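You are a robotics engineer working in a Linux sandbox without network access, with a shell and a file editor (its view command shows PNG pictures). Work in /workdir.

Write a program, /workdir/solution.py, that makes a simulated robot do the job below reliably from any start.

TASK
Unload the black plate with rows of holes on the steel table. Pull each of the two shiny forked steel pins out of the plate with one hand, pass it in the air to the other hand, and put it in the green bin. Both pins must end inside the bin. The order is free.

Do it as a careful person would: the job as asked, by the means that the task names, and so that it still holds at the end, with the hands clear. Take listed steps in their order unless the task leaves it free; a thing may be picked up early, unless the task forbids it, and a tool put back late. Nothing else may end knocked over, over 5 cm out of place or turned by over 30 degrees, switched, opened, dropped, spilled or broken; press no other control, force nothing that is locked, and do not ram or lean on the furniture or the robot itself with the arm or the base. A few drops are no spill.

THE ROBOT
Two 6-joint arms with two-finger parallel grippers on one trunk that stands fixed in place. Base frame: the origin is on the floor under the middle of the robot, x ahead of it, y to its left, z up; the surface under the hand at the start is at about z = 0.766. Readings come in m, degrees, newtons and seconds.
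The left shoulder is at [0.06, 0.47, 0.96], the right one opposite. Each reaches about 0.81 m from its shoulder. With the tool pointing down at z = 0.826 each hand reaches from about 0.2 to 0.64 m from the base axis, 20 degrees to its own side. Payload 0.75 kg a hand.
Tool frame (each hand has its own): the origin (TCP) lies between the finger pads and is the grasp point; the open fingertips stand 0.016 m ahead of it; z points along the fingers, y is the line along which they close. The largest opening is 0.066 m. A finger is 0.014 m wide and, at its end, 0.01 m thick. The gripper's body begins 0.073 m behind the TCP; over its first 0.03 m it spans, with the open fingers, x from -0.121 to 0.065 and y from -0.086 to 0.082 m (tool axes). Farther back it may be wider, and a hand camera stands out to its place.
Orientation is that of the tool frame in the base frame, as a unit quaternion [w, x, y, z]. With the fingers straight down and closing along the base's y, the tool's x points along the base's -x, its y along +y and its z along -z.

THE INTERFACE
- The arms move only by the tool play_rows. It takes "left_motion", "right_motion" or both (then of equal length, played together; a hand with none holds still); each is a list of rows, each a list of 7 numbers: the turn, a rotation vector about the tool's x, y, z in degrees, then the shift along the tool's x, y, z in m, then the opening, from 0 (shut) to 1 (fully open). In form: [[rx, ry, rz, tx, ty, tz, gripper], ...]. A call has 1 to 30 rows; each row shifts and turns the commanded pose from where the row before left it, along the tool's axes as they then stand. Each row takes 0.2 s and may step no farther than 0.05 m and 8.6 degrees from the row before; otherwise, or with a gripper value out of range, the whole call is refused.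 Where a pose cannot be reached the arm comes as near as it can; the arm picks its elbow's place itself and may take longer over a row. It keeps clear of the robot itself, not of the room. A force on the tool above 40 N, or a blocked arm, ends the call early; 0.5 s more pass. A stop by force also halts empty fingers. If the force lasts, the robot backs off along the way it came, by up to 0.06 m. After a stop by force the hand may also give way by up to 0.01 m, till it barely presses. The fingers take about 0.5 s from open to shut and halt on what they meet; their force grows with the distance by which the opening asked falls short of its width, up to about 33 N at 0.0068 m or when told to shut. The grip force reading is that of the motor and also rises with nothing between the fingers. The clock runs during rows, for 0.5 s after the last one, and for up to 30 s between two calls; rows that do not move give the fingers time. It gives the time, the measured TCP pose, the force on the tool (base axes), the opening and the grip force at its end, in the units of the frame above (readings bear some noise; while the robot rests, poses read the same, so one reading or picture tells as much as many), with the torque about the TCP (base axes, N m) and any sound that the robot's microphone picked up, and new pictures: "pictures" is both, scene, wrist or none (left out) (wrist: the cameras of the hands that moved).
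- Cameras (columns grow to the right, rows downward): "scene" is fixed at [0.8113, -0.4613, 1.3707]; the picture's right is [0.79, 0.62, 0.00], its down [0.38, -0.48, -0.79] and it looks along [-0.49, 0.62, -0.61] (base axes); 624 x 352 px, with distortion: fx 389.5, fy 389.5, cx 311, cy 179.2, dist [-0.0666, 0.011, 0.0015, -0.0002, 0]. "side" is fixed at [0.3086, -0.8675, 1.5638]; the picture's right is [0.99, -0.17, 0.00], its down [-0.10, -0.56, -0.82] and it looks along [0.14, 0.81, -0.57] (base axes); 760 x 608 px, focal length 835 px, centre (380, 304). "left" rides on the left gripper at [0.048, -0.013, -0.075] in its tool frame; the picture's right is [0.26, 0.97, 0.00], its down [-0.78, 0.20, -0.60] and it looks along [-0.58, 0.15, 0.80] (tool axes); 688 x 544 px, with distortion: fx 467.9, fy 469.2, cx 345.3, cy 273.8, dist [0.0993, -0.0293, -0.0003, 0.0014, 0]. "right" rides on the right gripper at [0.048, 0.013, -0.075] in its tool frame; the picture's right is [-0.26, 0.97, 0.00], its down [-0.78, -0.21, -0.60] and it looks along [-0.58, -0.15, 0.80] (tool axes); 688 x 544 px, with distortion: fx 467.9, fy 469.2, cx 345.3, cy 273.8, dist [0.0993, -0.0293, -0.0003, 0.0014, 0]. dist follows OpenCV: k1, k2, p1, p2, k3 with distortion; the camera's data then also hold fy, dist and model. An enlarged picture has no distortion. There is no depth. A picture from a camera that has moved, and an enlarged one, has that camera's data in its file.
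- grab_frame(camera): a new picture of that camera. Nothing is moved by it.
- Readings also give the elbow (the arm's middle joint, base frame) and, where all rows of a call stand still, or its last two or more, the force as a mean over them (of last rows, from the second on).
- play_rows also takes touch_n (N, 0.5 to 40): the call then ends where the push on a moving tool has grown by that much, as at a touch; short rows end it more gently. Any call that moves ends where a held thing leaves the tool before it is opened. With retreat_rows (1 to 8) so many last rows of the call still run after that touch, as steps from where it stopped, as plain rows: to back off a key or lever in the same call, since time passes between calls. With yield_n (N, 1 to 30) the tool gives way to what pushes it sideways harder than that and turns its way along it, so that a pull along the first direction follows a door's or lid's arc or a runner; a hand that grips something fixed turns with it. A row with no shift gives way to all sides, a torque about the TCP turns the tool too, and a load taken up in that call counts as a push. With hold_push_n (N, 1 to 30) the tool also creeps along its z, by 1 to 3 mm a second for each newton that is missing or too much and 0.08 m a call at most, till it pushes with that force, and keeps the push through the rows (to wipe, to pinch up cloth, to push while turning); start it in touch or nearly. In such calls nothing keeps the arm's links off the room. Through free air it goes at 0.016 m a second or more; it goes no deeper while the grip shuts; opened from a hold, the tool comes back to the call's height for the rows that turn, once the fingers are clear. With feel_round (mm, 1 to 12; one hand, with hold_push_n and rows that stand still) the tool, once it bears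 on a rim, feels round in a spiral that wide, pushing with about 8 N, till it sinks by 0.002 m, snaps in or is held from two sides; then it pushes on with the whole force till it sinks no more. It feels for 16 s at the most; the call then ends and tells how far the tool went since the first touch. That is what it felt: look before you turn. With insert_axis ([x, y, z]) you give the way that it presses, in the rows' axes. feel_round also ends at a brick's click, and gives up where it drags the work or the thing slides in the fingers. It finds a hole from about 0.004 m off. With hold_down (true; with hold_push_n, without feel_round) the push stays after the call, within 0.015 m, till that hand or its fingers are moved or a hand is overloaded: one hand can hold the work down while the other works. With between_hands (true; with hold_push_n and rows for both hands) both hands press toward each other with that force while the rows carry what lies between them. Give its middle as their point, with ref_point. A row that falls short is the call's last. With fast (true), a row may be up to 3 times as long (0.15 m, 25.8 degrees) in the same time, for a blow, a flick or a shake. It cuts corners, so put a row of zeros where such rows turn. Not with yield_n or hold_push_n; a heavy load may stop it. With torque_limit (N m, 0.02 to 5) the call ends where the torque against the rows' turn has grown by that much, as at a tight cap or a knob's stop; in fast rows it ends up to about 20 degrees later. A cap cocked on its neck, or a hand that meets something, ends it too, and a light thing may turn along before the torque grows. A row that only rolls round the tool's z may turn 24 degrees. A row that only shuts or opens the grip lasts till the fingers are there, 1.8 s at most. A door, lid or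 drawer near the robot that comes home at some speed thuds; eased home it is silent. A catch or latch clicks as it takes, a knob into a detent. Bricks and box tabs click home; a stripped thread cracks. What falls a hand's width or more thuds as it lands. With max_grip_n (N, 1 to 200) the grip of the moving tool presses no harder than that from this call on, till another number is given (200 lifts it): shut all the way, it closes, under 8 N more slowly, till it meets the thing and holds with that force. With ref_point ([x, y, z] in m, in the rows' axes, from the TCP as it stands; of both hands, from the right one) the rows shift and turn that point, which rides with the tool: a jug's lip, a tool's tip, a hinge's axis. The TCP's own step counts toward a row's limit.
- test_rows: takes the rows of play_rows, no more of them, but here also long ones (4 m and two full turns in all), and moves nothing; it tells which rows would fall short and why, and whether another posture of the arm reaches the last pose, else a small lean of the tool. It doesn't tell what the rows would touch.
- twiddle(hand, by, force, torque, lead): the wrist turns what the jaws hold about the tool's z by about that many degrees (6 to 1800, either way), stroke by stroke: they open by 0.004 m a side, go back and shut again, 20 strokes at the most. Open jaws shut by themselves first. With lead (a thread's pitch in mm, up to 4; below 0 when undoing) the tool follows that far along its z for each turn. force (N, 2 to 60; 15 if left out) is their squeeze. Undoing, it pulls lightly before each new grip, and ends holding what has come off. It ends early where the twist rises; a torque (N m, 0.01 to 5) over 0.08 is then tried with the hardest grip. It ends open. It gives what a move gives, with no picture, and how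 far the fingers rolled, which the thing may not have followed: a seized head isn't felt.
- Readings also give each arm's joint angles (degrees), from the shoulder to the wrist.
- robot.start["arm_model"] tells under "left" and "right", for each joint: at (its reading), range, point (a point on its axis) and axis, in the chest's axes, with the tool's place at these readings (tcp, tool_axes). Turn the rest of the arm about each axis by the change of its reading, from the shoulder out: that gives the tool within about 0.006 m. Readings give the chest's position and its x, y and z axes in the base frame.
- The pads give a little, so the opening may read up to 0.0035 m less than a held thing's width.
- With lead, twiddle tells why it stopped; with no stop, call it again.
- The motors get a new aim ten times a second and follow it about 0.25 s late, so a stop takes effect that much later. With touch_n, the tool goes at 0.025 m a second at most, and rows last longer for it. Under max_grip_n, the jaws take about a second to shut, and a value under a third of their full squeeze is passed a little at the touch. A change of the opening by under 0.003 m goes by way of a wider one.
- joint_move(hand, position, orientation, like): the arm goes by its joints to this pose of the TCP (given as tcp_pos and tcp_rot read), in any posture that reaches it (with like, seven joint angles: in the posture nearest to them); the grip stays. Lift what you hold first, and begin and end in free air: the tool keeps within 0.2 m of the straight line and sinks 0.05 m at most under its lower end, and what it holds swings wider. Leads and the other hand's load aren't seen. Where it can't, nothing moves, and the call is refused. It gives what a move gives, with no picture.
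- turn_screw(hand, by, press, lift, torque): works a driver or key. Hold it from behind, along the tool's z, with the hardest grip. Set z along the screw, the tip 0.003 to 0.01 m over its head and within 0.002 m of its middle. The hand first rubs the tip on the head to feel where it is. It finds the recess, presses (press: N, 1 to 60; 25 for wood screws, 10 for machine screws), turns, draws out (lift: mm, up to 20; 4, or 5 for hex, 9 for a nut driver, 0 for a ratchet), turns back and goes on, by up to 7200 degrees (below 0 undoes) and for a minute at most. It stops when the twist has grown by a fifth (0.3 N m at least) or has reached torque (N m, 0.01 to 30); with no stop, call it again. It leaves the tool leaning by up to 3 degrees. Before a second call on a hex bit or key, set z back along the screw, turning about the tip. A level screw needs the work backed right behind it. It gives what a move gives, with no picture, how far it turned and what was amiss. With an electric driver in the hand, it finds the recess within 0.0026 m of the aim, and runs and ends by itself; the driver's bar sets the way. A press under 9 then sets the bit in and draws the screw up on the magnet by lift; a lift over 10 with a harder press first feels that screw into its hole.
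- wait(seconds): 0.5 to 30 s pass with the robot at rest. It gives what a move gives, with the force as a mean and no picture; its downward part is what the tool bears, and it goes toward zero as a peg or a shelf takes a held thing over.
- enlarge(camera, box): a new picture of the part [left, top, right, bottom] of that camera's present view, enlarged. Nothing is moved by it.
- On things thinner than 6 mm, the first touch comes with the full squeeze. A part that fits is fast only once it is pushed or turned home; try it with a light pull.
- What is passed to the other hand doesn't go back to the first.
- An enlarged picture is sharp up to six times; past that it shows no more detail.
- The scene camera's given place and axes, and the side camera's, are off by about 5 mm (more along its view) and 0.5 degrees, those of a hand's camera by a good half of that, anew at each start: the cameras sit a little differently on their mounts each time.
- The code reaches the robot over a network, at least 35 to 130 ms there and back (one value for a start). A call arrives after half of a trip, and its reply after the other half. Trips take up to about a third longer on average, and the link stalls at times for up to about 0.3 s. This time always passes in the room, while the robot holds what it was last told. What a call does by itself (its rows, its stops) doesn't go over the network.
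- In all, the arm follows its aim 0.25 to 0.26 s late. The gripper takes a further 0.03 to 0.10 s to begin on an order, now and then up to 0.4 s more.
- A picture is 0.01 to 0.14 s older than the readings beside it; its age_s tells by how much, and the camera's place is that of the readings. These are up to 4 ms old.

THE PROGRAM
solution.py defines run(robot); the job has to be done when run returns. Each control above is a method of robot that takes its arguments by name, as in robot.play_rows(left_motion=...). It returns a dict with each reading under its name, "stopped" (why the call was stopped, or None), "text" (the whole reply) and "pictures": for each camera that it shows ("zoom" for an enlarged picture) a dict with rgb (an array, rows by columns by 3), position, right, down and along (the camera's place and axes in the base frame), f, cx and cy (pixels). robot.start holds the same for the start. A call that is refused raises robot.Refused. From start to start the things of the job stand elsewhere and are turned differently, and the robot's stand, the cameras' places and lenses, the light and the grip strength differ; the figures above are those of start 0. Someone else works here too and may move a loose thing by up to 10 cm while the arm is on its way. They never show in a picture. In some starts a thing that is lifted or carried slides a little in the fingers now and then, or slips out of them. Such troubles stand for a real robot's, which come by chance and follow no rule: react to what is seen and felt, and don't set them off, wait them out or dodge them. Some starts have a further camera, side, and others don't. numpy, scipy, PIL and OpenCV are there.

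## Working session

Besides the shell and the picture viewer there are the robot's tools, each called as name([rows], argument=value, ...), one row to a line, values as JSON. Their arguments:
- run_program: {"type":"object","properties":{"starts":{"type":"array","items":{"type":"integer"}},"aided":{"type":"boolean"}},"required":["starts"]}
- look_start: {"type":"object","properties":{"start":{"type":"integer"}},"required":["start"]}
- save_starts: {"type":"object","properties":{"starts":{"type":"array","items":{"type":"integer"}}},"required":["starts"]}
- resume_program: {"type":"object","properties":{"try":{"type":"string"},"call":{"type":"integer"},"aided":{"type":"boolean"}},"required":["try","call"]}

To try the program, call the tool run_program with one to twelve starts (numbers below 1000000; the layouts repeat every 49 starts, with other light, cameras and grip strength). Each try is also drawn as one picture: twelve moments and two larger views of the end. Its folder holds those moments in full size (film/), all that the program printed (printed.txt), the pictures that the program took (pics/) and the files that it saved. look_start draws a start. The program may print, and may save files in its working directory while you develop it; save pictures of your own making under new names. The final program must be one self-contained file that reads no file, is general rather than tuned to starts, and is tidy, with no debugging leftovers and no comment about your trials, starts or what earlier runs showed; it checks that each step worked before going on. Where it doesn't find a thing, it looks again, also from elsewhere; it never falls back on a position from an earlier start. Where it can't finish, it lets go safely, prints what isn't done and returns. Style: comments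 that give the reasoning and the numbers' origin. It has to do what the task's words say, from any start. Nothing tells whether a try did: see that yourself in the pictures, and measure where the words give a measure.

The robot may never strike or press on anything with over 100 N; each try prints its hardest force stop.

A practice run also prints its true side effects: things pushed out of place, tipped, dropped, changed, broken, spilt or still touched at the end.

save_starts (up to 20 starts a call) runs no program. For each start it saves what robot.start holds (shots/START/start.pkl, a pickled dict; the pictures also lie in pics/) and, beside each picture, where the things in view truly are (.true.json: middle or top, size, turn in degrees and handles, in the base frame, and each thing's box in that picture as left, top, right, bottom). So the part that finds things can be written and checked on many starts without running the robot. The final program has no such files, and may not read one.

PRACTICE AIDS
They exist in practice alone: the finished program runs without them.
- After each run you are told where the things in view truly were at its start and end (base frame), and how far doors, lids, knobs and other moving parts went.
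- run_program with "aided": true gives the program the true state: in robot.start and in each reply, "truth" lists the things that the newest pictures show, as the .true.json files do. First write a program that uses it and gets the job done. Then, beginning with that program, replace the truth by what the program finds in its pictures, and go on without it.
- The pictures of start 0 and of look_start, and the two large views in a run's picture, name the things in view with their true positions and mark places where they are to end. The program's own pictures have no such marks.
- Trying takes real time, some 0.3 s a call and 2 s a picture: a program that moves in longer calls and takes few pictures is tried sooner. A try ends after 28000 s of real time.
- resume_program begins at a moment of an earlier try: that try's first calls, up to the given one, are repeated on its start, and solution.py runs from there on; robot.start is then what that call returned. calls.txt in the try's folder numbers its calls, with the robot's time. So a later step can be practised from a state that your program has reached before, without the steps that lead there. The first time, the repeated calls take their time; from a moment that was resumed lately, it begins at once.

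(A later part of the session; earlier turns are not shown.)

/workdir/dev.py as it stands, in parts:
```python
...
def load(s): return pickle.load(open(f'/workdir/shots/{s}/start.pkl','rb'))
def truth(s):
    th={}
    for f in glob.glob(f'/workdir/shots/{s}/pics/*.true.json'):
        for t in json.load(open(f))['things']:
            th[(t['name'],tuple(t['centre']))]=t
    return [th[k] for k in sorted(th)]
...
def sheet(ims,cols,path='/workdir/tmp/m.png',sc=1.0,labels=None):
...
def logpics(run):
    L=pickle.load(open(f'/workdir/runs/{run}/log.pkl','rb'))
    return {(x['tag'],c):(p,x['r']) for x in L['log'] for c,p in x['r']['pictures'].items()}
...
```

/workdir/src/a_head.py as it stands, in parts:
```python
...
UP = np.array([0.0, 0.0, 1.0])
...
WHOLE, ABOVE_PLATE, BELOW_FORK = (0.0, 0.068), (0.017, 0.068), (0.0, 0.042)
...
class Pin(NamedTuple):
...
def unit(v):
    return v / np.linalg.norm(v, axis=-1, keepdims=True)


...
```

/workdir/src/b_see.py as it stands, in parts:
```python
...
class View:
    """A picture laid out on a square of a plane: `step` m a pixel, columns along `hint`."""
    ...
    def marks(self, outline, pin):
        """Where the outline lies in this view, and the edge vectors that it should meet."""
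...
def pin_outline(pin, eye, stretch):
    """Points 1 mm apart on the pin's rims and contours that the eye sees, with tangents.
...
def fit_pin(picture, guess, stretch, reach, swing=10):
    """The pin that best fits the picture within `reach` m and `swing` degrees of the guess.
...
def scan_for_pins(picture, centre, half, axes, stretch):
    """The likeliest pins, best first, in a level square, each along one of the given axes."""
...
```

```bash
cd /workdir; cat src/b_see.py
```

```text
# ---------------------------------------------------------------- seeing

def project(picture, points):
    """The pixels of these points, and whether each is in the picture."""
    ray = points - picture["position"]
    depth = np.maximum(ray @ picture["along"], 1e-3)
    x, y = ray @ picture["right"] / depth, ray @ picture["down"] / depth
    k1, k2, p1, p2, k3 = picture.get("dist", np.zeros(5))
    r2 = np.minimum(x * x + y * y, 2.0)  # farther out the lens formula folds back
    gain = 1 + r2 * (k1 + r2 * (k2 + r2 * k3))
    u = picture["cx"] + picture["f"] * (x * gain + 2 * p1 * x * y + p2 * (r2 + 2 * x * x))
    v = picture["cy"] + picture.get("fy", picture["f"]) * (
        y * gain + 2 * p2 * x * y + p1 * (r2 + 2 * y * y))
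    rows, columns = picture["rgb"].shape[:2]
    seen = (r2 < 2.0) & (u > 2) & (u < columns - 3) & (v > 2) & (v < rows - 3)
    return np.stack([u, v], -1).astype(np.float32), seen


class View:
    """A picture laid out on a square of a plane: `step` m a pixel, columns along `hint`."""

    def __init__(self, picture, centre, normal, hint, half, step):
        self.eye, self.centre, self.normal, self.step = picture["position"], centre, normal, step
        self.u, self.v = across(normal, hint)
        self.size = round(half / step)
        ticks = np.arange(-self.size, self.size + 1)
        self.points = self.point(np.stack(np.meshgrid(ticks, ticks), -1) + self.size)
        pixels, self.seen = project(picture, self.points)
        # Blur by about one of the view's pixels, and at least enough to calm the grain.
        blur = max(0.7, 0.8 * step * picture["f"] / np.linalg.norm(centre - self.eye))
        smooth = cv2.GaussianBlur(picture["rgb"].astype(np.float32), (0, 0), blur)
        self.rgb = cv2.remap(smooth, pixels, None, cv2.INTER_CUBIC, None, cv2.BORDER_REPLICATE)

    def point(self, pixel):
        return self.centre + (pixel - self.size) * self.step @ np.array([self.u, self.v])

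    def pixel(self, points):
        ray = points - self.eye
        ray = ray * ((self.centre - self.eye) @ self.normal / (ray @ self.normal))[..., None]
        return (self.eye + ray - self.centre) @ np.c_[self.u, self.v] / self.step + self.size

    def slopes(self):
        """The gradient of each colour, by ratio, so that the exposure does not matter."""
        level = np.log(np.maximum(self.rgb, 0) + 20)
        slope = cv2.Sobel(level, -1, 1, 0) + 1j * cv2.Sobel(level, -1, 0, 1)
        return slope / 8 * self.seen[..., None]

    def edges(self, blur):
        """Thin edges as vectors of twice their direction, of length 1 on a clear edge.

        Steel mirrors its surroundings, so neither the sign nor the strength of an edge can be
        foretold. With doubled angles, a matching edge counts 1 and clutter cancels out.
        """
        doubled = (self.slopes() ** 2).mean(2)
        strength, angle = np.sqrt(np.abs(doubled)), np.angle(doubled) / 2
        here = np.indices(strength.shape)[::-1].transpose(1, 2, 0)
        ahead = np.dstack([np.cos(angle), np.sin(angle)])
        for side in (ahead, -ahead):
            beside = cv2.remap(strength, (here + side).astype(np.float32), None, cv2.INTER_LINEAR)
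            doubled *= strength >= beside
        doubled /= strength ** 2 + 0.015 ** 2  # 1.5 % a pixel is about the grain
        field = np.dstack([doubled.real, doubled.imag]) * blur * np.sqrt(2 * np.pi)
        return cv2.GaussianBlur(field.astype(np.float32), (0, 0), blur)

    def marks(self, outline, pin):
        """Where the outline lies in this view, and the edge vectors that it should meet."""
        axes = np.array([*across(pin.axis, self.eye - pin.mid), pin.axis])
        points, tangents = pin.point(0) + outline[0] @ axes, outline[1] @ axes
        pixels = self.pixel(points)
        along = self.pixel(points + 1e-4 * tangents) - pixels
        length = np.linalg.norm(along, axis=1) + 1e-9
        wanted = (along[:, 1] - 1j * along[:, 0]) ** 2 / length / length.sum()
        return pixels, np.c_[wanted.real, wanted.imag]


def best_shift(field, pixels, wanted, reach):
    """Slide marks over a field by up to `reach` pixels: the best match and its shift."""
    cells = np.round(pixels).astype(int)
    low = cells.min(0)
    size = cells.max(0) - low + 1
    stamp = np.zeros((size[1], size[0], 2), np.float32)
    np.add.at(stamp, tuple((cells - low).T[::-1]), wanted)
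    crop = np.c_[np.eye(2), reach - low]
    window = cv2.warpAffine(field, crop, tuple(size + 2 * reach), flags=cv2.INTER_NEAREST)
    _, score, _, where = cv2.minMaxLoc(cv2.matchTemplate(window, stamp, cv2.TM_CCORR))
    return score, np.array(where) - reach


def pin_outline(pin, eye, stretch):
    """Points 1 mm apart on the pin's rims and contours that the eye sees, with tangents.

    They are in the pin's axes: x toward the eye, z along the pin from its foot.
    """
    gap = 0.001
    eye_z = (eye - pin.point(0)) @ pin.axis
    eye_x = np.linalg.norm(eye - pin.point(eye_z))
    points, tangents = [], []
    for (z0, r0), (z1, r1) in zip(PIN_PROFILE[1:-1], PIN_PROFILE[2:]):
        a = np.linspace(0, 2 * np.pi, int(2 * np.pi * r0 / gap), endpoint=False)
        points.append(np.c_[r0 * np.cos(a), r0 * np.sin(a), z0 + 0 * a])
        tangents.append(np.c_[-np.sin(a), np.cos(a), 0 * a])
        # The line of sight grazes a cone where the cone's normal is square to it.
        cosine = (r0 + (r1 - r0) / (z1 - z0) * (eye_z - z0)) / eye_x if z1 > z0 else 1
        for side in (1, -1) if abs(cosine) < 1 else ():
            out = np.array([cosine, side * np.sqrt(1 - cosine ** 2), 0])
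            line = (r1 - r0) * out + (z1 - z0) * UP
            count = int(np.linalg.norm(line) / gap)
            points.append(r0 * out + z0 * UP + np.outer((np.arange(count) + 0.5) / count, line))
            tangents.append(np.tile(unit(line), (count, 1)))
    points, tangents = np.vstack(points), np.vstack(tangents)
    sight = unit([eye_x, 0, eye_z] - points)[:, None] * (gap * np.r_[0.5, 1:30])[:, None]
    x, y, z = (points[:, None] + sight).T
    hidden = (np.hypot(x, y) < np.interp(z, *PIN_PROFILE.T, 0, 0) - gap / 10).any(0)
    keep = ~hidden & (points[:, 2] >= stretch[0]) & (points[:, 2] <= stretch[1])
    return points[keep], tangents[keep]


def fit_pin(picture, guess, stretch, reach, swing=10):
    """The pin that best fits the picture within `reach` m and `swing` degrees of the guess.

    The picture's edges fix it sideways, and its known size gives the distance.
    """
    eye = picture["position"]
    distance, sight = np.linalg.norm(guess.mid - eye), unit(guess.mid - eye)
    pixel = distance / picture["f"]

    # Coarse: distances 6 % apart and turns 5 degrees apart keep the ends within the blur.
    view = View(picture, guess.mid, sight, guess.axis, PIN_LENGTH + reach, max(0.0006, pixel))
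    field, found = view.edges(1.4), []
    depths = np.linspace(-reach, reach, 2 * int(np.ceil(reach / distance / 0.06)) + 1) + distance
    for tip in np.linspace(-0.7, 0.7, 2 * round(swing / 12) + 1) * swing:
        tipped = turn(view.v, tip) @ guess.axis
        outline = pin_outline(Pin(guess.mid, tipped), eye, stretch)
        for spin, depth in product(np.arange(-swing, swing + 1, 5), depths):
            pin = Pin(eye + depth * sight, turn(sight, spin) @ tipped)
            score, shift = best_shift(field, *view.marks(outline, pin), round(reach / view.step))
            mid = eye + depth * unit(view.point(view.size + shift) - eye)
            found.append(Pin(mid, pin.axis, score))
    found.sort(key=lambda pin: -pin.score)
    return max((polish(picture, pin, stretch) for pin in found[:3]), key=lambda pin: pin.score)


def polish(picture, pin, stretch):
    """Climb from a coarse fit to the nearest best one."""
    eye = picture["position"]
    distance, sight = np.linalg.norm(pin.mid - eye), unit(pin.mid - eye)
    step = max(0.0004, 0.8 * distance / picture["f"])
    view = View(picture, pin.mid, sight, pin.axis, 0.8 * PIN_LENGTH, step)
    # One unit of each of the five freedoms moves the outline's ends by about a pixel.
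    angle = step / 0.025
    shifts = np.array([step * view.u, step * view.v, angle * distance * sight])
    turns = np.array([angle * sight, 2 * angle * view.v])

    def moved(x):
        return Pin(pin.mid + x[:3] @ shifts, Rotation.from_rotvec(x[3:] @ turns).apply(pin.axis))

    def misfit(x, field, outline):
        pixels, wanted = view.marks(outline, moved(x))
        met = cv2.remap(field, pixels[None].astype(np.float32), None, cv2.INTER_LINEAR)
        return -(met[0] * wanted).sum()

    x = np.zeros(5)
    for blur in (2.0, 1.2):
        simplex = x + 1.5 * np.vstack([np.zeros(5), np.eye(5)])
        result = minimize(misfit, x, (view.edges(blur), pin_outline(moved(x), eye, stretch)),
                          "Nelder-Mead",
                          options={"initial_simplex": simplex, "xatol": 0.1, "fatol": 1e-3})
        x = result.x
    return moved(x)._replace(score=-result.fun)


def scan_for_pins(picture, centre, half, axes, stretch):
    """The likeliest pins, best first, in a level square, each along one of the given axes."""
    tile = 0.08  # over this much, the outline that the camera sees hardly changes
    view = View(picture, centre, UP, np.array([1.0, 0, 0]), half + PIN_LENGTH, 0.001)
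    field, found = view.edges(1.4), []
    ticks = np.arange(-half + tile / 2, half, tile)
    for x, y in product(ticks, ticks):
        spot = centre + [x, y, 0]
        # Pins far off the camera's upright are too small in its picture to tell from clutter.
        if not project(picture, spot)[1] or unit(view.eye - spot)[2] < 0.4:
            continue
        for axis in axes:
            pin = Pin(spot, axis)
            marks = view.marks(pin_outline(pin, view.eye, stretch), pin)
            score, shift = best_shift(field, *marks, round(0.6 * tile / view.step))
            found.append(Pin(spot + [*shift * view.step, 0], axis, score))
    likely = distinct(found)[:4]
    return distinct([fit_pin(picture, pin, stretch, 0.012) for pin in likely])


def distinct(pins, apart=0.03):
    """The pins, best first, without those that repeat a better one."""
    kept = []
    for pin in sorted(pins, key=lambda pin: -pin.score):
        if all(np.linalg.norm((pin.mid - other.mid)[:2]) > apart for other in kept):
            kept.append(pin)
    return kept


def table_view(picture, z, step):
    """The picture laid out level over all that the arms reach; columns along x, rows along y."""
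    return View(picture, np.array([0.5, 0.0, z]), UP, np.array([1.0, 0, 0]), 0.6, step)


def find_plate(pictures):
    """The place of the dark rectangle of the plate's size, or None.

    Only its border is matched, since lamps are mirrored in its face.
    """
    field = 0
    for picture in pictures:
        view = table_view(picture, (TABLE_Z + PLATE_Z) / 2, 0.003)
        slope = view.slopes().mean(2)
        slope /= np.abs(slope) + 0.1  # 10 % a pixel counts half: shading counts for little
        field = field + np.dstack([slope.real, slope.imag]).astype(np.float32)
    field = cv2.GaussianBlur(field / len(pictures), (0, 0), 2.0)
    t = np.linspace(-1, 1, 120)
    border = np.vstack([np.c_[t * 0 + s, t][:, ::k] for s in (1, -1) for k in (1, -1)])
    outward = np.trunc(border) / len(border)
    found = []
    for yaw in np.arange(-90, 90, 1.5):
        spin = turn(UP, yaw)[:2, :2].T
        pixels = border * PLATE_HALF @ spin / view.step + view.size
        score, shift = best_shift(field, pixels, outward @ spin, round(0.4 / view.step))
        found.append((score, Place(view.point(view.size + shift)[:2], yaw)))
    return max(found, key=lambda item: item[0])


def bin_evidence(view):
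    """Each pixel's vote: 1 if green, -0.5 if it shows the bare table, else 0 (it may hide it).

    The table's vote is the weaker one, since bright things in front look much like it.
    """
    red, green, blue = view.rgb.transpose(2, 0, 1)
    is_green = (green > 1.25 * red + 4) & (green > 1.15 * blue + 4)
    brightness = view.rgb.min(2)
    is_table = ~is_green & (brightness > 90) & (blue < 1.2 * red)
    return ((is_green - 0.5 * is_table) * view.seen).astype(np.float32)


def find_bin(sightings, known=None):
    """The bin's place from (picture, how far off it may be in m) pairs, or None.

    Each picture rates every place by the votes inside the bin's silhouette, and may be shifted
    at a price that goes by its own error. A known place only settles what they leave open.
    """
    step, yaws = 0.004, np.arange(-90, 90, 4)
    cell = (100 * step) ** 2  # ratings are in cm2 of the picture explained
    views = [table_view(picture, RIM_Z, step) for picture, _ in sightings]
    votes = [bin_evidence(view) for view in views]
    grid = views[0].points
    green = cv2.blur(sum(np.maximum(vote, 0) for vote in votes), (30, 30))
    if green.max() * 30 ** 2 * cell < 25:  # a tenth of the bin
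        return None
    near = grid[np.unravel_index(green.argmax(), green.shape)][:2]
    corners = np.array(list(product((1, -1), (1, -1)))) * BIN_HALF
    shifts = np.arange(-15, 16) * step
    for _ in range(2):  # the silhouette depends a little on the place
        rating = np.zeros((len(yaws), *green.shape))
        for view, vote, (_, error) in zip(views, votes, sightings):
            inside = []
            for yaw in yaws:
                box = [Place(near, yaw).to_base(c, z) for c in corners for z in (TABLE_Z, RIM_Z)]
                hull = view.pixel(np.array(box)) - view.pixel(np.array([*near, RIM_Z])) + 50
                stamp = np.zeros((101, 101), np.float32)
                cv2.fillConvexPoly(stamp, cv2.convexHull(np.round(hull).astype(np.int32)), cell)
                inside.append(cv2.filter2D(vote, -1, stamp, borderType=cv2.BORDER_CONSTANT))
            price = -3 * (shifts / error) ** 2
            loss = grey_erosion(-np.array(inside), structure=price[None, :, None])
            rating -= grey_erosion(loss, structure=price[None, None, :])
        if known is not None:
            moved = ((grid[..., :2] - known.xy) ** 2).sum(2) / 0.015 ** 2
            turned = (((yaws - known.yaw + 90) % 180 - 90) / 5) ** 2
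            rating -= np.minimum(3 * (moved + turned[:, None, None]), 15)
        best, row, column = np.unravel_index(rating.argmax(), rating.shape)
        near = grid[row, column, :2]
    return Place(near, float(yaws[best]))
```

```bash
cd /workdir; cat dev.py; echo ------; cat plib.py; echo ------; cat body.py; echo -----; cat t1.py; echo ----; cat t4.py
```

```text
import pickle, json, glob, numpy as np, cv2
def load(s): return pickle.load(open(f'/workdir/shots/{s}/start.pkl','rb'))
def truth(s):
    th={}
    for f in glob.glob(f'/workdir/shots/{s}/pics/*.true.json'):
        for t in json.load(open(f))['things']:
            th[(t['name'],tuple(t['centre']))]=t
    return [th[k] for k in sorted(th)]
def project(P,c):
    d=np.asarray(P,float)-c['position']
    x,y,z=d@c['right'],d@c['down'],d@c['along']
    x=x/z;y=y/z
    if 'dist' in c:
        k1,k2,p1,p2,k3=c['dist']; r2=x*x+y*y; g=1+k1*r2+k2*r2*r2+k3*r2**3
        x,y=x*g+2*p1*x*y+p2*(r2+2*x*x), y*g+p1*(r2+2*y*y)+2*p2*x*y
    return np.stack([c['cx']+c['f']*x,c['cy']+c.get('fy',c['f'])*y],-1)
def loadpic(path):
    c=json.load(open(path.replace('.png','.json')))
    c={k:(np.array(v,float) if isinstance(v,list) else v) for k,v in c.items()}
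    c['rgb']=cv2.imread(path)[:,:,::-1].copy()
    return c
def ortho(c,x0,x1,y0,y1,z,res=0.001):
    X,Y=np.meshgrid(np.arange(x1,x0,-res),np.arange(y1,y0,-res),indexing='ij')
    uv=project(np.stack([X,Y,np.full_like(X,z)],-1),c).astype(np.float32)
    return cv2.remap(c['rgb'],uv[...,0],uv[...,1],cv2.INTER_LINEAR)
def sheet(ims,cols,path='/workdir/tmp/m.png',sc=1.0,labels=None):
    ims=[cv2.resize(np.ascontiguousarray(i),None,fx=sc,fy=sc,interpolation=cv2.INTER_AREA) for i in ims]
    ims=[i if i.ndim==3 else np.dstack([i]*3) for i in ims]
    if labels:
        for i,l in zip(ims,labels): cv2.putText(i,str(l),(5,20),0,0.6,(255,0,0),2)
    H=max(i.shape[0] for i in ims);W=max(i.shape[1] for i in ims)
    ims=[cv2.copyMakeBorder(i,0,H-i.shape[0],0,W-i.shape[1],0) for i in ims]
    while len(ims)%cols: ims.append(np.zeros_like(ims[0]))
    cv2.imwrite(path,np.vstack([np.hstack(ims[i:i+cols]) for i in range(0,len(ims),cols)])[:,:,::-1])
def rays(uv,c):
    K=np.array([[c['f'],0,c['cx']],[0,c.get('fy',c['f']),c['cy']],[0,0,1]])
    n=cv2.undistortPoints(np.asarray(uv,float).reshape(-1,1,2),K,np.asarray(c.get('dist',np.zeros(5)))).reshape(-1,2)
    d=n[:,:1]*c['right']+n[:,1:]*c['down']+c['along']
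    return d/np.linalg.norm(d,axis=1,keepdims=True)
def logpics(run):
    L=pickle.load(open(f'/workdir/runs/{run}/log.pkl','rb'))
    return {(x['tag'],c):(p,x['r']) for x in L['log'] for c,p in x['r']['pictures'].items()}
def sideview(c,foot,axis,res=0.0001,z0=-0.004,z1=0.074,w=0.014):
    foot=np.array(foot);axis=np.array(axis,float);axis/=np.linalg.norm(axis)
    s=np.cross(axis,foot-c['position']); s/=np.linalg.norm(s)
    Z,S=np.meshgrid(np.arange(z1,z0,-res),np.arange(-w,w,res),indexing='ij')
    uv=project(foot+Z[...,None]*axis+S[...,None]*s,c).astype(np.float32)
    return cv2.remap(c['rgb'],uv[...,0],uv[...,1],cv2.INTER_CUBIC)
------
import numpy as np, cv2, pickle
from scipy.spatial.transform import Rotation as Rot
def q2R(q): return Rot.from_quat([q[1],q[2],q[3],q[0]]).as_matrix()
def toolR(az,tilt,roll=0):
    a,t=np.radians(az),np.radians(tilt)
    z=np.array([np.sin(t)*np.cos(a),np.sin(t)*np.sin(a),-np.cos(t)])
    y=np.array([-np.sin(a),np.cos(a),0])
    return np.stack([np.cross(y,z),y,z],1)@Rot.from_euler('z',roll,degrees=True).as_matrix()
class P:
    def __init__(s,robot):
        s.r=robot; s.last=robot.start; s.log=[]
        s.cmd={h:(np.array(s.last[h+'_tcp_pos']),q2R(s.last[h+'_tcp_rot'])) for h in ('left','right')}
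        s.g={'left':1,'right':1}
    def rows(s,h,p,R,g=None,step=0.03,n=None):
        p0,R0=s.cmd[h]; p=np.array(p,float)
        rv=Rot.from_matrix(R0.T@R).as_rotvec()
        n=n or max(1,int(np.ceil(max(np.linalg.norm(p-p0)/step,np.degrees(np.linalg.norm(rv))/7))))
        if g is not None: s.g[h]=g
        out=[]
        for i in range(n):
            Ri=R0@Rot.from_rotvec(rv*i/n).as_matrix()
            out.append([*map(float,np.degrees(rv/n)),*map(float,Ri.T@(p-p0)/n),s.g[h]])
        s.cmd[h]=(p,R)
        return out
    def go(s,h,p,R,g=None,pic=None,tag='',step=0.03,still=2,**kw):
        rows=s.rows(h,p,R,g,step)+[[0,0,0,0,0,0,s.g[h]]]*still
        while rows:
            k=dict(kw); part,rows=rows[:30],rows[30:]
            if pic and not rows: k['pictures']=pic
            r=s.r.play_rows(**{h+'_motion':part},**k)
        s.note(r,h,tag); return r
    def note(s,r,h,tag):
        s.last=r
        p,R=s.cmd[h]
        e=np.array(r[h+'_tcp_pos'])-p; er=np.degrees(Rot.from_matrix(q2R(r[h+'_tcp_rot'])@R.T).as_rotvec())
        print(tag,h,'t',r['clock'],'pos',np.round(p,3),'err mm',np.round(e*1000,1),'deg',np.round(er,1),'F',r[h+'_wrist_force'],'gap',r[h+'_finger_gap'],r[h+'_grasp_force'],'q',r[h+'_joint angles'],r['stopped'])
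        s.log.append(dict(tag=tag,hand=h,cmd=dict(s.cmd),r=r))
    def save(s): pickle.dump(dict(start=s.r.start,log=s.log),open('log.pkl','wb'))
SH={'left':np.array([0.06,0.47,0.96]),'right':np.array([0.06,-0.47,0.96])}
def azim(h,p): return np.degrees(np.arctan2(p[1]-SH[h][1],p[0]-SH[h][0]))
def planar(h,p,tilt,roll=0): return toolR(azim(h,p),tilt,roll)
def pins(r): return [t for t in r['truth'] if 'pin' in t['name']]
def proj(p,c):
    d=np.array(p)-c['position']
    x,y,z=d@c['right'],d@c['down'],d@c['along']
    return c['cx']+c['f']*x/z,c['cy']+c['f']*y/z
def zoom(s,cam,p,w,tag):
    c=s.r.start['pictures'][cam]; u,v=proj(p,c); H,W=c['rgb'].shape[:2]
    r=s.r.enlarge(camera=cam,box=[int(max(0,u-w)),int(max(0,v-w)),int(min(W,u+w)),int(min(H,v+w))])
    s.log.append(dict(tag=tag,r=r))
def approach(s,h,goal,R,ds,pic=None,tag=''):
    off=np.zeros(3)
    for d in ds:
        t=goal-d*R[:,2]
        r=s.go(h,t+off,R,pic=pic,tag=f'{tag} d{d}',step=0.015)
        off=s.cmd[h][0]-np.array(r[h+'_tcp_pos'])
    return r
------
def run(robot):
    s=P(robot)
    pl=np.array([0.25,0.2,1.0])
    s.go('left',pl,planar('left',pl,0),tag='park')
    pin=np.array([0.555,0.005,0.808])
    R=planar('right',pin,55)
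    p=np.array([0.42,-0.15,0.93]); s.go('right',p,planar('right',p,10))
    s.go('right',pin-0.12*R[:,2]+[0,0,0.02],R)
    r=approach(s,'right',pin,R,(0.08,0.04,0.0),tag='pin')
    r=s.go('right',*s.cmd['right'],g=0,still=0,pic='wrist',tag='close'); print(pins(r))
    zoom(s,'side',pin+[0,0,0.03],110,'z grasp')
    p=s.cmd['right'][0]
    r=s.go('right',p+[0,0,0.06],R,step=0.006,pic='wrist',tag='lift'); print(pins(r))
    H=np.array([0.38,-0.06,0.94])
    r=s.go('right',H,planar('right',H,55),pic='wrist',tag='carry'); print(pins(r))
    Hr=np.array(r['right_tcp_pos'])
    zoom(s,'side',Hr,60,'z pin')
    G=Hr+[0,0,-0.042]
    RL=planar('left',G,90)
    p=np.array([0.27,0.13,0.98]); s.go('left',p,planar('left',p,40))
    s.go('left',G-0.12*RL[:,2]+[0,0,0.02],RL)
    r=approach(s,'left',G,RL,(0.08,0.04,0.0),pic='wrist',tag='take'); print(pins(r))
    r=robot.grab_frame(camera='right'); s.log.append(dict(tag='right view',r=r))
    zoom(s,'side',Hr,140,'z meet'); zoom(s,'scene',Hr,100,'z meet')
    r=s.go('left',*s.cmd['left'],g=0,still=0,pic='wrist',tag='lclose'); print(pins(r))
    r=s.go('right',*s.cmd['right'],g=0.7,still=0,pic='wrist',tag='ropen'); print(pins(r))
    p,R=s.cmd['right']
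    r=s.go('right',p-0.1*R[:,2],R,tag='rback',pic='wrist'); print(pins(r))
    B=np.array([0.49,0.13,0.79])
    p=np.array([0.38,0.03,0.92]); r=s.go('left',p,planar('left',p,30),pic='wrist',tag='l1'); print(pins(r))
    p=np.array([0.4,0.05,0.9]); r=s.go('left',p,planar('left',p,10),pic='both',tag='l2'); print(pins(r))
    s.save()
-----
from dev import *; from vis import *; import time
A=logpics('006_start0'); B=logpics('005_start0')
jobs=[(A['carry','right'],[0.386,-0.062,0.873],(0,1)),(A['lift','right'],[0.558,0.002,0.782],(0,1)),(A['take d0.08','left'],[0.386,-0.062,0.873],(0,0.046)),(A['take d0.04','left'],[0.386,-0.062,0.873],(0,0.046))]
for t in ('pin t30 d0.04','pin t45 d0.04','pin t60 d0.04','pin t30 d0.12','pin t60 d0.12','look1','look0'): jobs.append((B[t,'right'],[0.555,-0.18,0.75],(0.0165,1)))
for t in ('pin2 t45 d0.04','pin2 t60 d0.04','pin2 t60 d0.07','pin2 t60 d0.12'): jobs.append((B[t,'right'],[0.555,0.005,0.75],(0.0165,1)))
if __name__=='__main__':
  ims=[];res=[]
  for (c,r),f,span in jobs:
    t=time.time(); sc,foot,axis,P=fit(c,f,[0,0,1],span=span,reach=0.04,verbose=True)
    print(round(sc,2),np.round((foot+0.034*axis-f-[0,0,0.034])*1000,1),np.round(axis,3),round(time.time()-t,1))
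    ims.append(draw(P,foot,axis,span=span,k=2.6)); res.append((c,foot,axis,span))
  sheet(ims,3); pickle.dump(res,open('tmp/fits.pkl','wb'))
----
from dev import load,truth; from see import *; import sys,time
S=range(int(sys.argv[1]),int(sys.argv[2]))
for s in S:
    d=load(s); T=truth(s); P=d['pictures']
    pins=[np.array(t['centre']) for t in T if 'pin' in t['name']]; b=[t for t in T if 'bin' in t['name']][0]
    off=pins[0][:2]-[0.555,-0.18]
    t=time.time(); out=f'{s:2d}'
    for cams in (['scene'],['scene','side']):
        sc,pl=find_plate([P[c] for c in cams]); out+=f' plate {sc:.3f} {np.round((pl.xy-off)*1000).astype(int)} {pl.yaw:4.1f}'
    hand=lambda h:(P[h],0.003+0.07*np.linalg.norm(np.array(d[h+'_tcp_pos'])-b['centre']))
    for sg in ([(P['scene'],0.012)],[(P['scene'],0.012),hand('left')],[(P['scene'],0.012),(P['side'],0.012),hand('left')]):
        B=find_bin(sg); out+=' | none' if B is None else f" | {np.round((B.xy-b['centre'][:2])*1000).astype(int)} {(B.yaw-b['yaw']+90)%180-90:.0f}"
    print(out,round(time.time()-t,1),flush=True)
```

View /workdir/start0/pics/000_side.png

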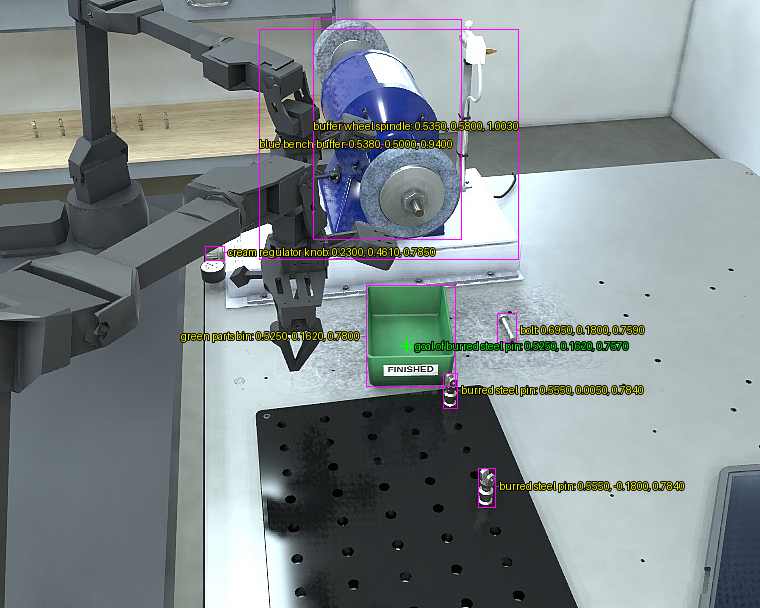

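```bash
cd /workdir; cat vis.py | tail -30; cat runs/006_start0/printed.txt | cut -c1-260 | head -60; python3 -c "
from dev import *
d=load(0); print(d['arm_model']); print([k for k in d]); print({k:v for k,v in d['pictures']['left'].items() if k!='rgb'}); print(truth(0))"
```

```text
    F=P.field(2.0); c=[]
    nd=int(np.ceil(depth/dist/0.05))
    for tip in ((-turn*0.8,0,turn*0.8) if turn else (0,)):
        a1=Rotation.from_rotvec(P.v*tip,degrees=True).apply(axis)
        pts,tan=model(mid-L*a1,a1)
        for rot in np.arange(-turn,turn+0.1,4.5):
            a=Rotation.from_rotvec(P.w*rot,degrees=True).apply(a1)
            for dd in np.linspace(-depth,depth,2*nd+1):
                m=mid+dd*P.w
                sc,sh=P.scan(F,*P.marks(pts,tan,m-L*a,a),reach)
                c.append((sc,m+(sh[0]*P.u+sh[1]*P.v)*res*(dist+dd)/dist,a))
    c.sort(key=lambda x:-x[0]); out=[]
    for sc,m,a in c[:3]:
        for sig in (2.0,1.2):
            F=P.field(sig); pts,tan=model(m-L*a,a)
            def pose(x):
                return m+(x[0]*P.u+x[1]*P.v)*res+x[2]*unit(m-eye)*dist*res/0.025, Rotation.from_rotvec((x[3]*P.w+2*x[4]*P.v)*res/0.025).apply(a)
            def cost(x):
                mm,aa=pose(x); return -P.score(F,*P.marks(pts,tan,mm-L*aa,aa))
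            o=minimize(cost,np.zeros(5),method='Nelder-Mead',options=dict(initial_simplex=np.vstack([np.zeros(5),np.eye(5)*1.5]),xatol=0.05,fatol=1e-3))
            m,a=pose(o.x)
        out.append((-o.fun,m-L*a,a))
    if verbose: print([round(x[0],2) for x in c[:3]],[round(x[0],2) for x in out])
    return max(out,key=lambda x:x[0])+(P,)
def draw(P,foot,axis,profile=PROFILE,k=2,span=(0,1),half=110):
    pts,tan,_=outline(profile,foot,axis,P.eye); kk=(pts[:,2]>=span[0])&(pts[:,2]<=span[1]); p,_=P.marks(pts[kk],tan[kk],foot,axis)
    im=cv2.resize(P.rgb,None,fx=k,fy=k,interpolation=cv2.INTER_CUBIC)
    for x,y in (p+0.5)*k-0.5: cv2.circle(im,(int(round(x)),int(round(y))),1,(255,0,0),-1)
    c=P.px(foot+0.034*axis)*k
    return cv2.getRectSubPix(im,(int(half*2*k),int(half*k)),(float(c[0]),float(c[1])))
park left t 2.6 pos [0.25 0.2  1.  ] err mm [ 0.9 -0.6 -3.6] deg [0.8 0.2 0.6] F [10.4, -12.2, 5.6] gap 0.0659 0.0 q [54.9, -3.4, 0.0, 106.3, -0.2, 77.9, 0.7] None
 right t 5.0 pos [ 0.42 -0.15  0.93] err mm [0.3 2.4 6.3] deg [ 0.6 -0.4  0.2] F [1.0, 1.4, 5.9] gap 0.0658 0.0 q [41.7, 20.2, 0.0, 86.9, 0.3, 62.2, -0.2] None
 right t 7.5 pos [ 0.484 -0.063  0.897] err mm [0.8 1.6 9. ] deg [ 0.4 -0.  -0.3] F [0.6, 0.3, 6.0] gap 0.0658 0.0 q [43.9, 26.5, 0.0, 101.0, 4.9, -2.8, -4.4] None
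pin d0.08 right t 9.2 pos [ 0.508 -0.04   0.854] err mm [-1.7  0.5  3.8] deg [0.  0.2 0.3] F [-9.0, -9.5, 4.9] gap 0.0658 0.1 q [43.9, 36.6, 0.0, 93.5, -3.4, -4.8, 3.4] None
pin d0.04 right t 10.9 pos [ 0.533 -0.018  0.827] err mm [-3.1  1.   4.9] deg [ 0.2 -0.   0.3] F [-11.8, -11.5, 4.6] gap 0.0658 0.1 q [43.8, 44.6, 0.0, 83.7, -5.2, -3.4, 5.1] None
pin d0.0 right t 12.5 pos [0.558 0.004 0.803] err mm [-0.9 -0.6  4.2] deg [ 0.1 -0.3 -0.1] F [-10.4, -15.2, 5.5] gap 0.0658 0.1 q [43.6, 53.2, 0.0, 71.6, -10.2, 0.0, 10.0] None
close right t 13.7 pos [0.558 0.004 0.803] err mm [-2.7  1.3  3.1] deg [ 0.1  0.2 -0.2] F [-10.9, -13.3, 5.4] gap 0.018 32.9 q [43.8, 53.3, 0.0, 71.4, -9.7, 0.3, 9.9] None
[{'name': 'burred steel pin', 'centre': [0.557, 0.004, 0.784], 'size': [0.018, 0.018, 0.068], 'yaw': -77.0, 'tilt': 3, 'foot_top_z': [0.75, 0.819]}, {'name': 'burred steel pin', 'centre': [0.555, -0.18, 0.784], 'size': [0.018, 0.018, 0.068], 'yaw': -65.0, 'til
lift right t 17.0 pos [0.558 0.004 0.863] err mm [ -4.4  -0.8 -25.7] deg [-1.3  1.7 -0. ] F [7.1, 7.1, -9.2] gap 0.0175 32.8 q [43.7, 49.3, 0.0, 71.2, 1.7, 6.8, -1.5] None
[{'name': 'burred steel pin', 'centre': [0.558, 0.002, 0.816], 'size': [0.018, 0.018, 0.068], 'yaw': -73.0, 'tilt': 2, 'foot_top_z': [0.781, 0.85]}, {'name': 'burred steel pin', 'centre': [0.555, -0.18, 0.784], 'size': [0.018, 0.018, 0.068], 'yaw': -65.0, 'til
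carry right t 20.2 pos [ 0.38 -0.06  0.94] err mm [  1.5  -0.9 -11.6] deg [-0.9  0.9 -0.2] F [8.4, 11.9, -5.0] gap 0.0175 32.6 q [51.8, 13.5, 0.0, 116.0, -1.9, -3.2, 2.0] None
[{'name': 'burred steel pin', 'centre': [0.386, -0.062, 0.907], 'size': [0.018, 0.018, 0.068], 'yaw': -65.0, 'tilt': 3, 'foot_top_z': [0.872, 0.941]}, {'name': 'burred steel pin', 'centre': [0.555, -0.18, 0.784], 'size': [0.018, 0.018, 0.068], 'yaw': -65.0, 't
 left t 22.5 pos [0.27 0.13 0.98] err mm [ 3.3  0.8 -3.6] deg [0.9 0.1 0.2] F [7.5, -10.4, 1.3] gap 0.0659 0.1 q [57.9, -10.0, 0.0, 126.7, -0.4, 24.2, -0.1] None
 left t 25.1 pos [0.319 0.042 0.906] err mm [-0.3  1.8  2. ] deg [ 0.3  0.1 -0.1] F [-5.6, 8.7, 9.2] gap 0.0659 0.1 q [58.6, 29.3, 0.0, 131.1, -0.4, -70.1, 0.0] None
take d0.08 left t 26.7 pos [0.34  0.008 0.886] err mm [-0.2 -0.2  3.5] deg [-0.2 -0.2 -0.2] F [-7.1, 10.3, 7.3] gap 0.0659 0.1 q [58.7, 36.4, 0.0, 121.0, -0.2, -67.6, 0.0] None
take d0.04 left t 28.3 pos [ 0.361 -0.026  0.883] err mm [ 0.9 -0.1  4. ] deg [-0.1 -0.1  0. ] F [-8.3, 11.3, 6.5] gap 0.0659 0.2 q [58.6, 40.2, 0.0, 111.5, -0.3, -61.8, 0.1] None
take d0.0 left t 30.0 pos [ 0.381 -0.061  0.882] err mm [-0.6  1.2  2.2] deg [ 0.1 -0.3 -0.1] F [-15.0, 22.4, 7.4] gap 0.0658 0.1 q [58.8, 44.2, 0.0, 101.9, 0.0, -56.1, -0.3] None
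[{'name': 'burred steel pin', 'centre': [0.394, -0.08, 0.906], 'size': [0.018, 0.018, 0.068], 'yaw': -41.0, 'tilt': 13, 'foot_top_z': [0.871, 0.942]}, {'name': 'burred steel pin', 'centre': [0.555, -0.18, 0.784], 'size': [0.018, 0.018, 0.068], 'yaw': -65.0, 't
lclose left t 31.5 pos [ 0.381 -0.061  0.882] err mm [4.7 2.9 2.9] deg [-0.  -0.2  0.7] F [-7.9, 16.0, 7.9] gap 0.0 25.9 q [58.4, 44.2, 0.0, 101.6, 0.3, -55.9, -0.4] None
[{'name': 'burred steel pin', 'centre': [0.381, -0.079, 0.909], 'size': [0.018, 0.018, 0.068], 'yaw': -34.0, 'tilt': 37, 'foot_top_z': [0.876, 0.941]}, {'name': 'burred steel pin', 'centre': [0.555, -0.18, 0.784], 'size': [0.018, 0.018, 0.068], 'yaw': -65.0, '
ropen right t 32.5 pos [ 0.38 -0.06  0.94] err mm [  0.   -3.1 -12.4] deg [-1.1  1.1 -0.1] F [0.1, 0.9, -7.8] gap 0.0459 0.0 q [51.7, 13.2, 0.0, 116.5, -3.9, -3.2, 3.9] None
[{'name': 'burred steel pin', 'centre': [0.188, -0.149, 0.69], 'size': [0.018, 0.018, 0.068], 'yaw': 95.0, 'tilt': 166, 'foot_top_z': [0.655, 0.726]}, {'name': 'burred steel pin', 'centre': [0.555, -0.18, 0.784], 'size': [0.018, 0.018, 0.068], 'yaw': -65.0, 't
rback right t 34.4 pos [ 0.33  -0.125  0.997] err mm [ 1.9  1.  -2.2] deg [-0.4  0.1 -0. ] F [8.0, 10.6, -3.4] gap 0.0459 0.0 q [51.9, -7.5, 0.0, 128.4, 1.0, 4.4, -1.3] None
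[{'name': 'burred steel pin', 'centre': [0.155, -0.204, 0.009], 'size': [0.018, 0.018, 0.068], 'yaw': -68.0, 'tilt': 91, 'foot_top_z': [-0.001, 0.019]}, {'name': 'burred steel pin', 'centre': [0.555, -0.18, 0.784], 'size': [0.018, 0.018, 0.068], 'yaw': -65.0, 
l1 left t 37.2 pos [0.38 0.03 0.92] err mm [ -1.1   2.6 -15.1] deg [1.4 0.8 0. ] F [-3.0, 4.3, -8.7] gap 0.0 25.6 q [54.0, 23.9, 0.0, 91.7, -0.4, 36.2, 0.2] None
[{'name': 'burred steel pin', 'centre': [0.155, -0.204, 0.009], 'size': [0.018, 0.018, 0.068], 'yaw': -68.0, 'tilt': 91, 'foot_top_z': [-0.001, 0.019]}, {'name': 'burred steel pin', 'centre': [0.555, -0.18, 0.784], 'size': [0.018, 0.018, 0.068], 'yaw': -65.0, 
l2 left t 38.8 pos [0.4  0.05 0.9 ] err mm [-1.3  0.3  1.7] deg [-0.2 -0.6 -0.2] F [-14.6, 16.4, -2.9] gap 0.0 25.5 q [51.2, 33.2, 0.0, 72.3, -0.3, 64.1, 0.0] None
[{'name': 'burred steel pin', 'centre': [0.155, -0.204, 0.009], 'size': [0.018, 0.018, 0.068], 'yaw': -68.0, 'tilt': 91, 'foot_top_z': [-0.001, 0.019]}, {'name': 'burred steel pin', 'centre': [0.555, -0.18, 0.784], 'size': [0.018, 0.018, 0.068], 'yaw': -65.0, 
{'left': {'at': [41.53, 11.81, 0.0, 86.96, 0.06, 81.93, 41.26], 'range': [[-175.0, 175.0], [-104.0, 70.0], [0.0, 0.0], [2.0, 178.0], [-175.0, 175.0], [-105.0, 126.0], [-175.0, 175.0]], 'point': [[0.06, 0.47, -0.048], [0.06, 0.47, 0.0], [0.06, 0.47, 0.0], [0.1496, 0.3906, 0.2815], [0.2976, 0.2596, 0.2509], [0.3716, 0.1941, 0.2357], [0.3705, 0.1948, 0.1309]], 'axis': [[0.0, 0.0, -1.0], [0.663, 0.7486, 0.0], [0.0, 0.0, 0.0], [0.663, 0.7486, 0.0], [-0.7398, 0.6553, 0.1526], [0.6629, 0.7487, -0.001], [0.01, -0.0075, 0.9999]], 'slides': [False, False, False, False, False, False, False], 'tcp': [0.3696, 0.1955, 0.0359], 'tool_axes': [[-1.0, 0.0037, 0.0092], [0.0038, 1.0, 0.0074], [-0.0092,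 0.0075, -0.9999]]}, 'right': {'at': [52.46, 19.59, 0.0, 75.64, -0.02, 85.45, 52.4], 'range': [[-175.0, 175.0], [-104.0, 70.0], [0.0, 0.0], [2.0, 178.0], [-175.0, 175.0], [-105.0, 126.0], [-175.0, 175.0]], 'point': [[0.06, -0.47, -0.0481], [0.06, -0.47, 0.0], [0.06, -0.47, 0.0], [0.1555, -0.3458, 0.2627], [0.2768, -0.1879, 0.2444], [0.3375, -0.1089, 0.2353], [0.3368, -0.1099, 0.1306]], 'axis': [[0.0, 0.0, 1.0], [-0.7929, 0.6094, 0.0], [0.0, 0.0, 0.0], [-0.7929, 0.6094, 0.0], [0.6068, 0.7896, -0.0912], [-0.7929, 0.6093, -0.0003], [-0.0071, -0.0096, -0.9999]], 'slides': [False, False, False, False, False, False, False], 'tcp': [0.3362, -0.1108, 0.0356], 'tool_axes': [[-1.0, -0.0001, 0.0063], [-0.0002, 1.0, -0.0096], [-0.0063, -0.0096, -0.9999]]}}
['stopped', 'text', 'clock', 'left_tcp_pos', 'left_tcp_rot', 'left_wrist_force', 'left_moment', 'left_finger_gap', 'left_grasp_force', 'left_joint angles', 'left_elbow', 'right_tcp_pos', 'right_tcp_rot', 'right_wrist_force', 'right_moment', 'right_finger_gap', 'right_grasp_force', 'right_joint angles', 'right_elbow', 'chest position', 'chest axes', 'pictures', 'arm_model']
{'position': array([0.3219, 0.1829, 1.0698]), 'right': array([-0.2532,  0.9673,  0.0098]), 'down': array([0.7822, 0.1987, 0.5905]), 'along': array([ 0.5693,  0.1573, -0.8069]), 'f': 467.9, 'cx': 345.3, 'cy': 273.8, 'fy': 469.2, 'dist': array([ 0.0993, -0.0293, -0.0003,  0.0014,  0.    ]), 'model': 'radial', 'age_s': 0.025}
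[{'name': 'blue bench buffer', 'centre': [0.538, 0.5, 0.94], 'moves': 'slides', 'axis': [-1.0, 0.0, 0.0], 'now': 0.0, 'shut_open': [0.0, 0.018], 'box': [415, -10, 706, 557]}, {'name': 'bolt', 'centre': [0.695, 0.18, 0.759], 'size': [0.058, 0.02, 0.017], 'yaw': -90.0, 'tilt': 0, 'foot_top_z': [0.75, 0.767], 'box': [229, 348, 289, 370]}, {'name': 'buffer switch', 'centre': [0.641, 0.49, 0.878], 'handles': [[0.645, 0.489, 0.878]], 'moves': 'turns', 'axis': [0.0, 0.0, 1.0], 'pivot': [0.625, 0.497, 0.878], 'now': 0.0, 'shut_open': [0.0, 45.0]}, {'name': 'buffer wheel spindle', 'centre': [0.535, 0.58, 1.003], 'handles': [[0.535, 0.812, 1.071]], 'moves': 'turns', 'axis': [0.0, 1.0, 0.0], 'pivot': [0.535, 0.502, 1.003], 'now': -0.0, 'shut_open': [0.0, 360.0], 'box': [256, 396, 384, 549]}, {'name': 'burred steel pin', 'centre': [0.555, -0.18, 0.784], 'size': [0.018, 0.018, 0.068], 'yaw': -65.0, 'tilt': 0, 'foot_top_z': [0.75, 0.818]}, {'name': 'burred steel pin', 'centre': [0.555, 0.005, 0.784], 'size': [0.018, 0.018, 0.068], 'yaw': -80.0, 'tilt': 0, 'foot_top_z': [0.75, 0.818]}, {'name': 'cream regulator knob', 'centre': [0.23, 0.461, 0.785], 'handles': [[0.224, 0.461, 0.785]], 'moves': 'turns', 'axis': [1.0, 0.0, 0.0], 'pivot': [0.25, 0.461, 0.785], 'now': 135.0, 'shut_open': [0.0, 270.0]}, {'name': 'green parts bin', 'centre': [0.525, 0.162, 0.78], 'size': [0.13, 0.19, 0.06], 'yaw': -9.0, 'tilt': 0, 'foot_top_z': [0.75, 0.81], 'box': [91, 91, 410, 342]}]
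```

```bash
cd /workdir; cat src/a_head.py src/b_see.py > see.py
cat > dbg.py <<'E'
import numpy as np, cv2
from see import *
def drawpin(pic,pin,stretch=WHOLE,half=0.055,step=0.0004,outline=True):
    eye=pic['position']; sight=unit(pin.mid-eye)
    v=View(pic,pin.mid,sight,pin.axis,half,step)
    im=np.clip(v.rgb,0,255).astype(np.uint8).copy()
    if outline:
        px,_=v.marks(pin_outline(pin,eye,stretch),pin)
        for x,y in px: 
            if 0<=y<im.shape[0]-1 and 0<=x<im.shape[1]-1: im[int(round(y)),int(round(x))]=(255,0,0)
    return np.ascontiguousarray(np.rot90(im))
E
cat > t5.py <<'E'
from dev import logpics,sheet; from dbg import *; import time
A=logpics('006_start0'); B=logpics('005_start0')
jobs=[(A['carry','right'],[0.386,-0.062,0.873],WHOLE),(A['lift','right'],[0.558,0.002,0.782],WHOLE),(A['take d0.08','left'],[0.386,-0.062,0.873],BELOW_FORK),(A['take d0.04','left'],[0.386,-0.062,0.873],BELOW_FORK)]
for t in ('pin t30 d0.04','pin t45 d0.04','pin t60 d0.04','pin t30 d0.12','pin t60 d0.12','look1','look0'): jobs.append((B[t,'right'],[0.555,-0.18,0.75],ABOVE_PLATE))
for t in ('pin2 t45 d0.04','pin2 t60 d0.04','pin2 t60 d0.07','pin2 t60 d0.12'): jobs.append((B[t,'right'],[0.555,0.005,0.75],ABOVE_PLATE))
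ims=[];lab=[]
for (c,r),f,span in jobs:
    t=time.time(); g=Pin(np.array(f)+[0,0,0.034],UP); p=fit_pin(c,g,span,0.04)
    print(round(p.score,2),np.round((p.mid-g.mid)*1000,1),np.round(p.axis,3),round(time.time()-t,1))
    ims.append(drawpin(c,p,span)); lab.append(f'{p.score:.2f}')
sheet(ims,5,labels=lab)
for k in B:
    if k[0].startswith('look') or 't30' in k[0]:
        c,r=B[k]
        if k[1]!='right': continue
        t=time.time(); ps=scan_for_pins(c,np.array([0.448,-0.18,0.784]),0.24,[UP],ABOVE_PLATE)
        print(k,r['right_tcp_pos'],[(np.round(p.mid,3).tolist(),round(p.score,2)) for p in ps],round(time.time()-t,1))
E
python3 t5.py
```

```text
0.51 [-1.5  3.9  1.1] [-0.011 -0.069  0.998] 2.3
0.45 [-1.5  3.4  1.3] [-0.015 -0.068  0.998] 1.7
0.71 [30.4 22.8 -5.5] [ 0.054 -0.037  0.998] 1.1
0.61 [27.1 21.7 -4.1] [ 0.046 -0.02   0.999] 1.3
0.7 [0.1 1.4 3.1] [-0.036 -0.017  0.999] 1.2
0.69 [-0.1  2.6  2.2] [-0.025 -0.02   1.   ] 1.4
0.59 [-1.7  4.9  2.6] [-0.018 -0.026  0.999] 1.4
0.67 [0.3 0.6 4.7] [-0.032 -0.013  0.999] 1.2
0.41 [-1.5  6.4  3. ] [-0.018 -0.03   0.999] 1.4
0.62 [ 2.1 -3.3  5.5] [-0.051  0.003  0.999] 1.4
0.57 [ 2.1 -4.7  7.4] [-0.059  0.     0.998] 0.6
0.62 [-1.7  2.3  2.6] [-0.029 -0.032  0.999] 1.4
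0.43 [-1.9  5.1  1.7] [-0.006 -0.015  1.   ] 1.4
0.25 [-21.2   8.3  28.3] [0.016 0.079 0.997] 1.5
0.57 [-2.5  6.   2.2] [-0.011 -0.028  1.   ] 1.4
('look0', 'right') [0.358, -0.199, 0.9435] [([0.556, -0.185, 0.792], np.float64(0.58)), ([0.557, -0.005, 0.793], np.float64(0.54)), ([0.352, -0.181, 0.68], np.float64(0.46)), ([0.673, -0.345, 0.773], np.float64(0.37))] 2.2
('look1', 'right') [0.4168, -0.2012, 0.9036] [([0.557, -0.183, 0.79], np.float64(0.63)), ([0.566, 0.005, 0.783], np.float64(0.58)), ([0.421, -0.209, 0.785], np.float64(0.33))] 2.6
('pin t30 d0.12', 'right') [0.5029, -0.2107, 0.8996] [([0.555, -0.179, 0.789], np.float64(0.68)), ([0.586, -0.08, 0.805], np.float64(0.32)), ([0.704, 0.038, 0.778], np.float64(0.3))] 2.1
('pin t30 d0.07', 'right') [0.5223, -0.1993, 0.8713] [([0.555, -0.179, 0.788], np.float64(0.7)), ([0.726, -0.231, 0.753], np.float64(0.38)), ([0.687, 0.01, 0.761], np.float64(0.32)), ([0.631, -0.065, 0.746], np.float64(0.15))] 2.5
('pin t30 d0.04', 'right') [0.5365, -0.1908, 0.8461] [([0.555, -0.179, 0.787], np.float64(0.71)), ([0.743, -0.223, 0.775], np.float64(0.27)), ([0.603, -0.097, 0.768], np.float64(0.11))] 2.8
```

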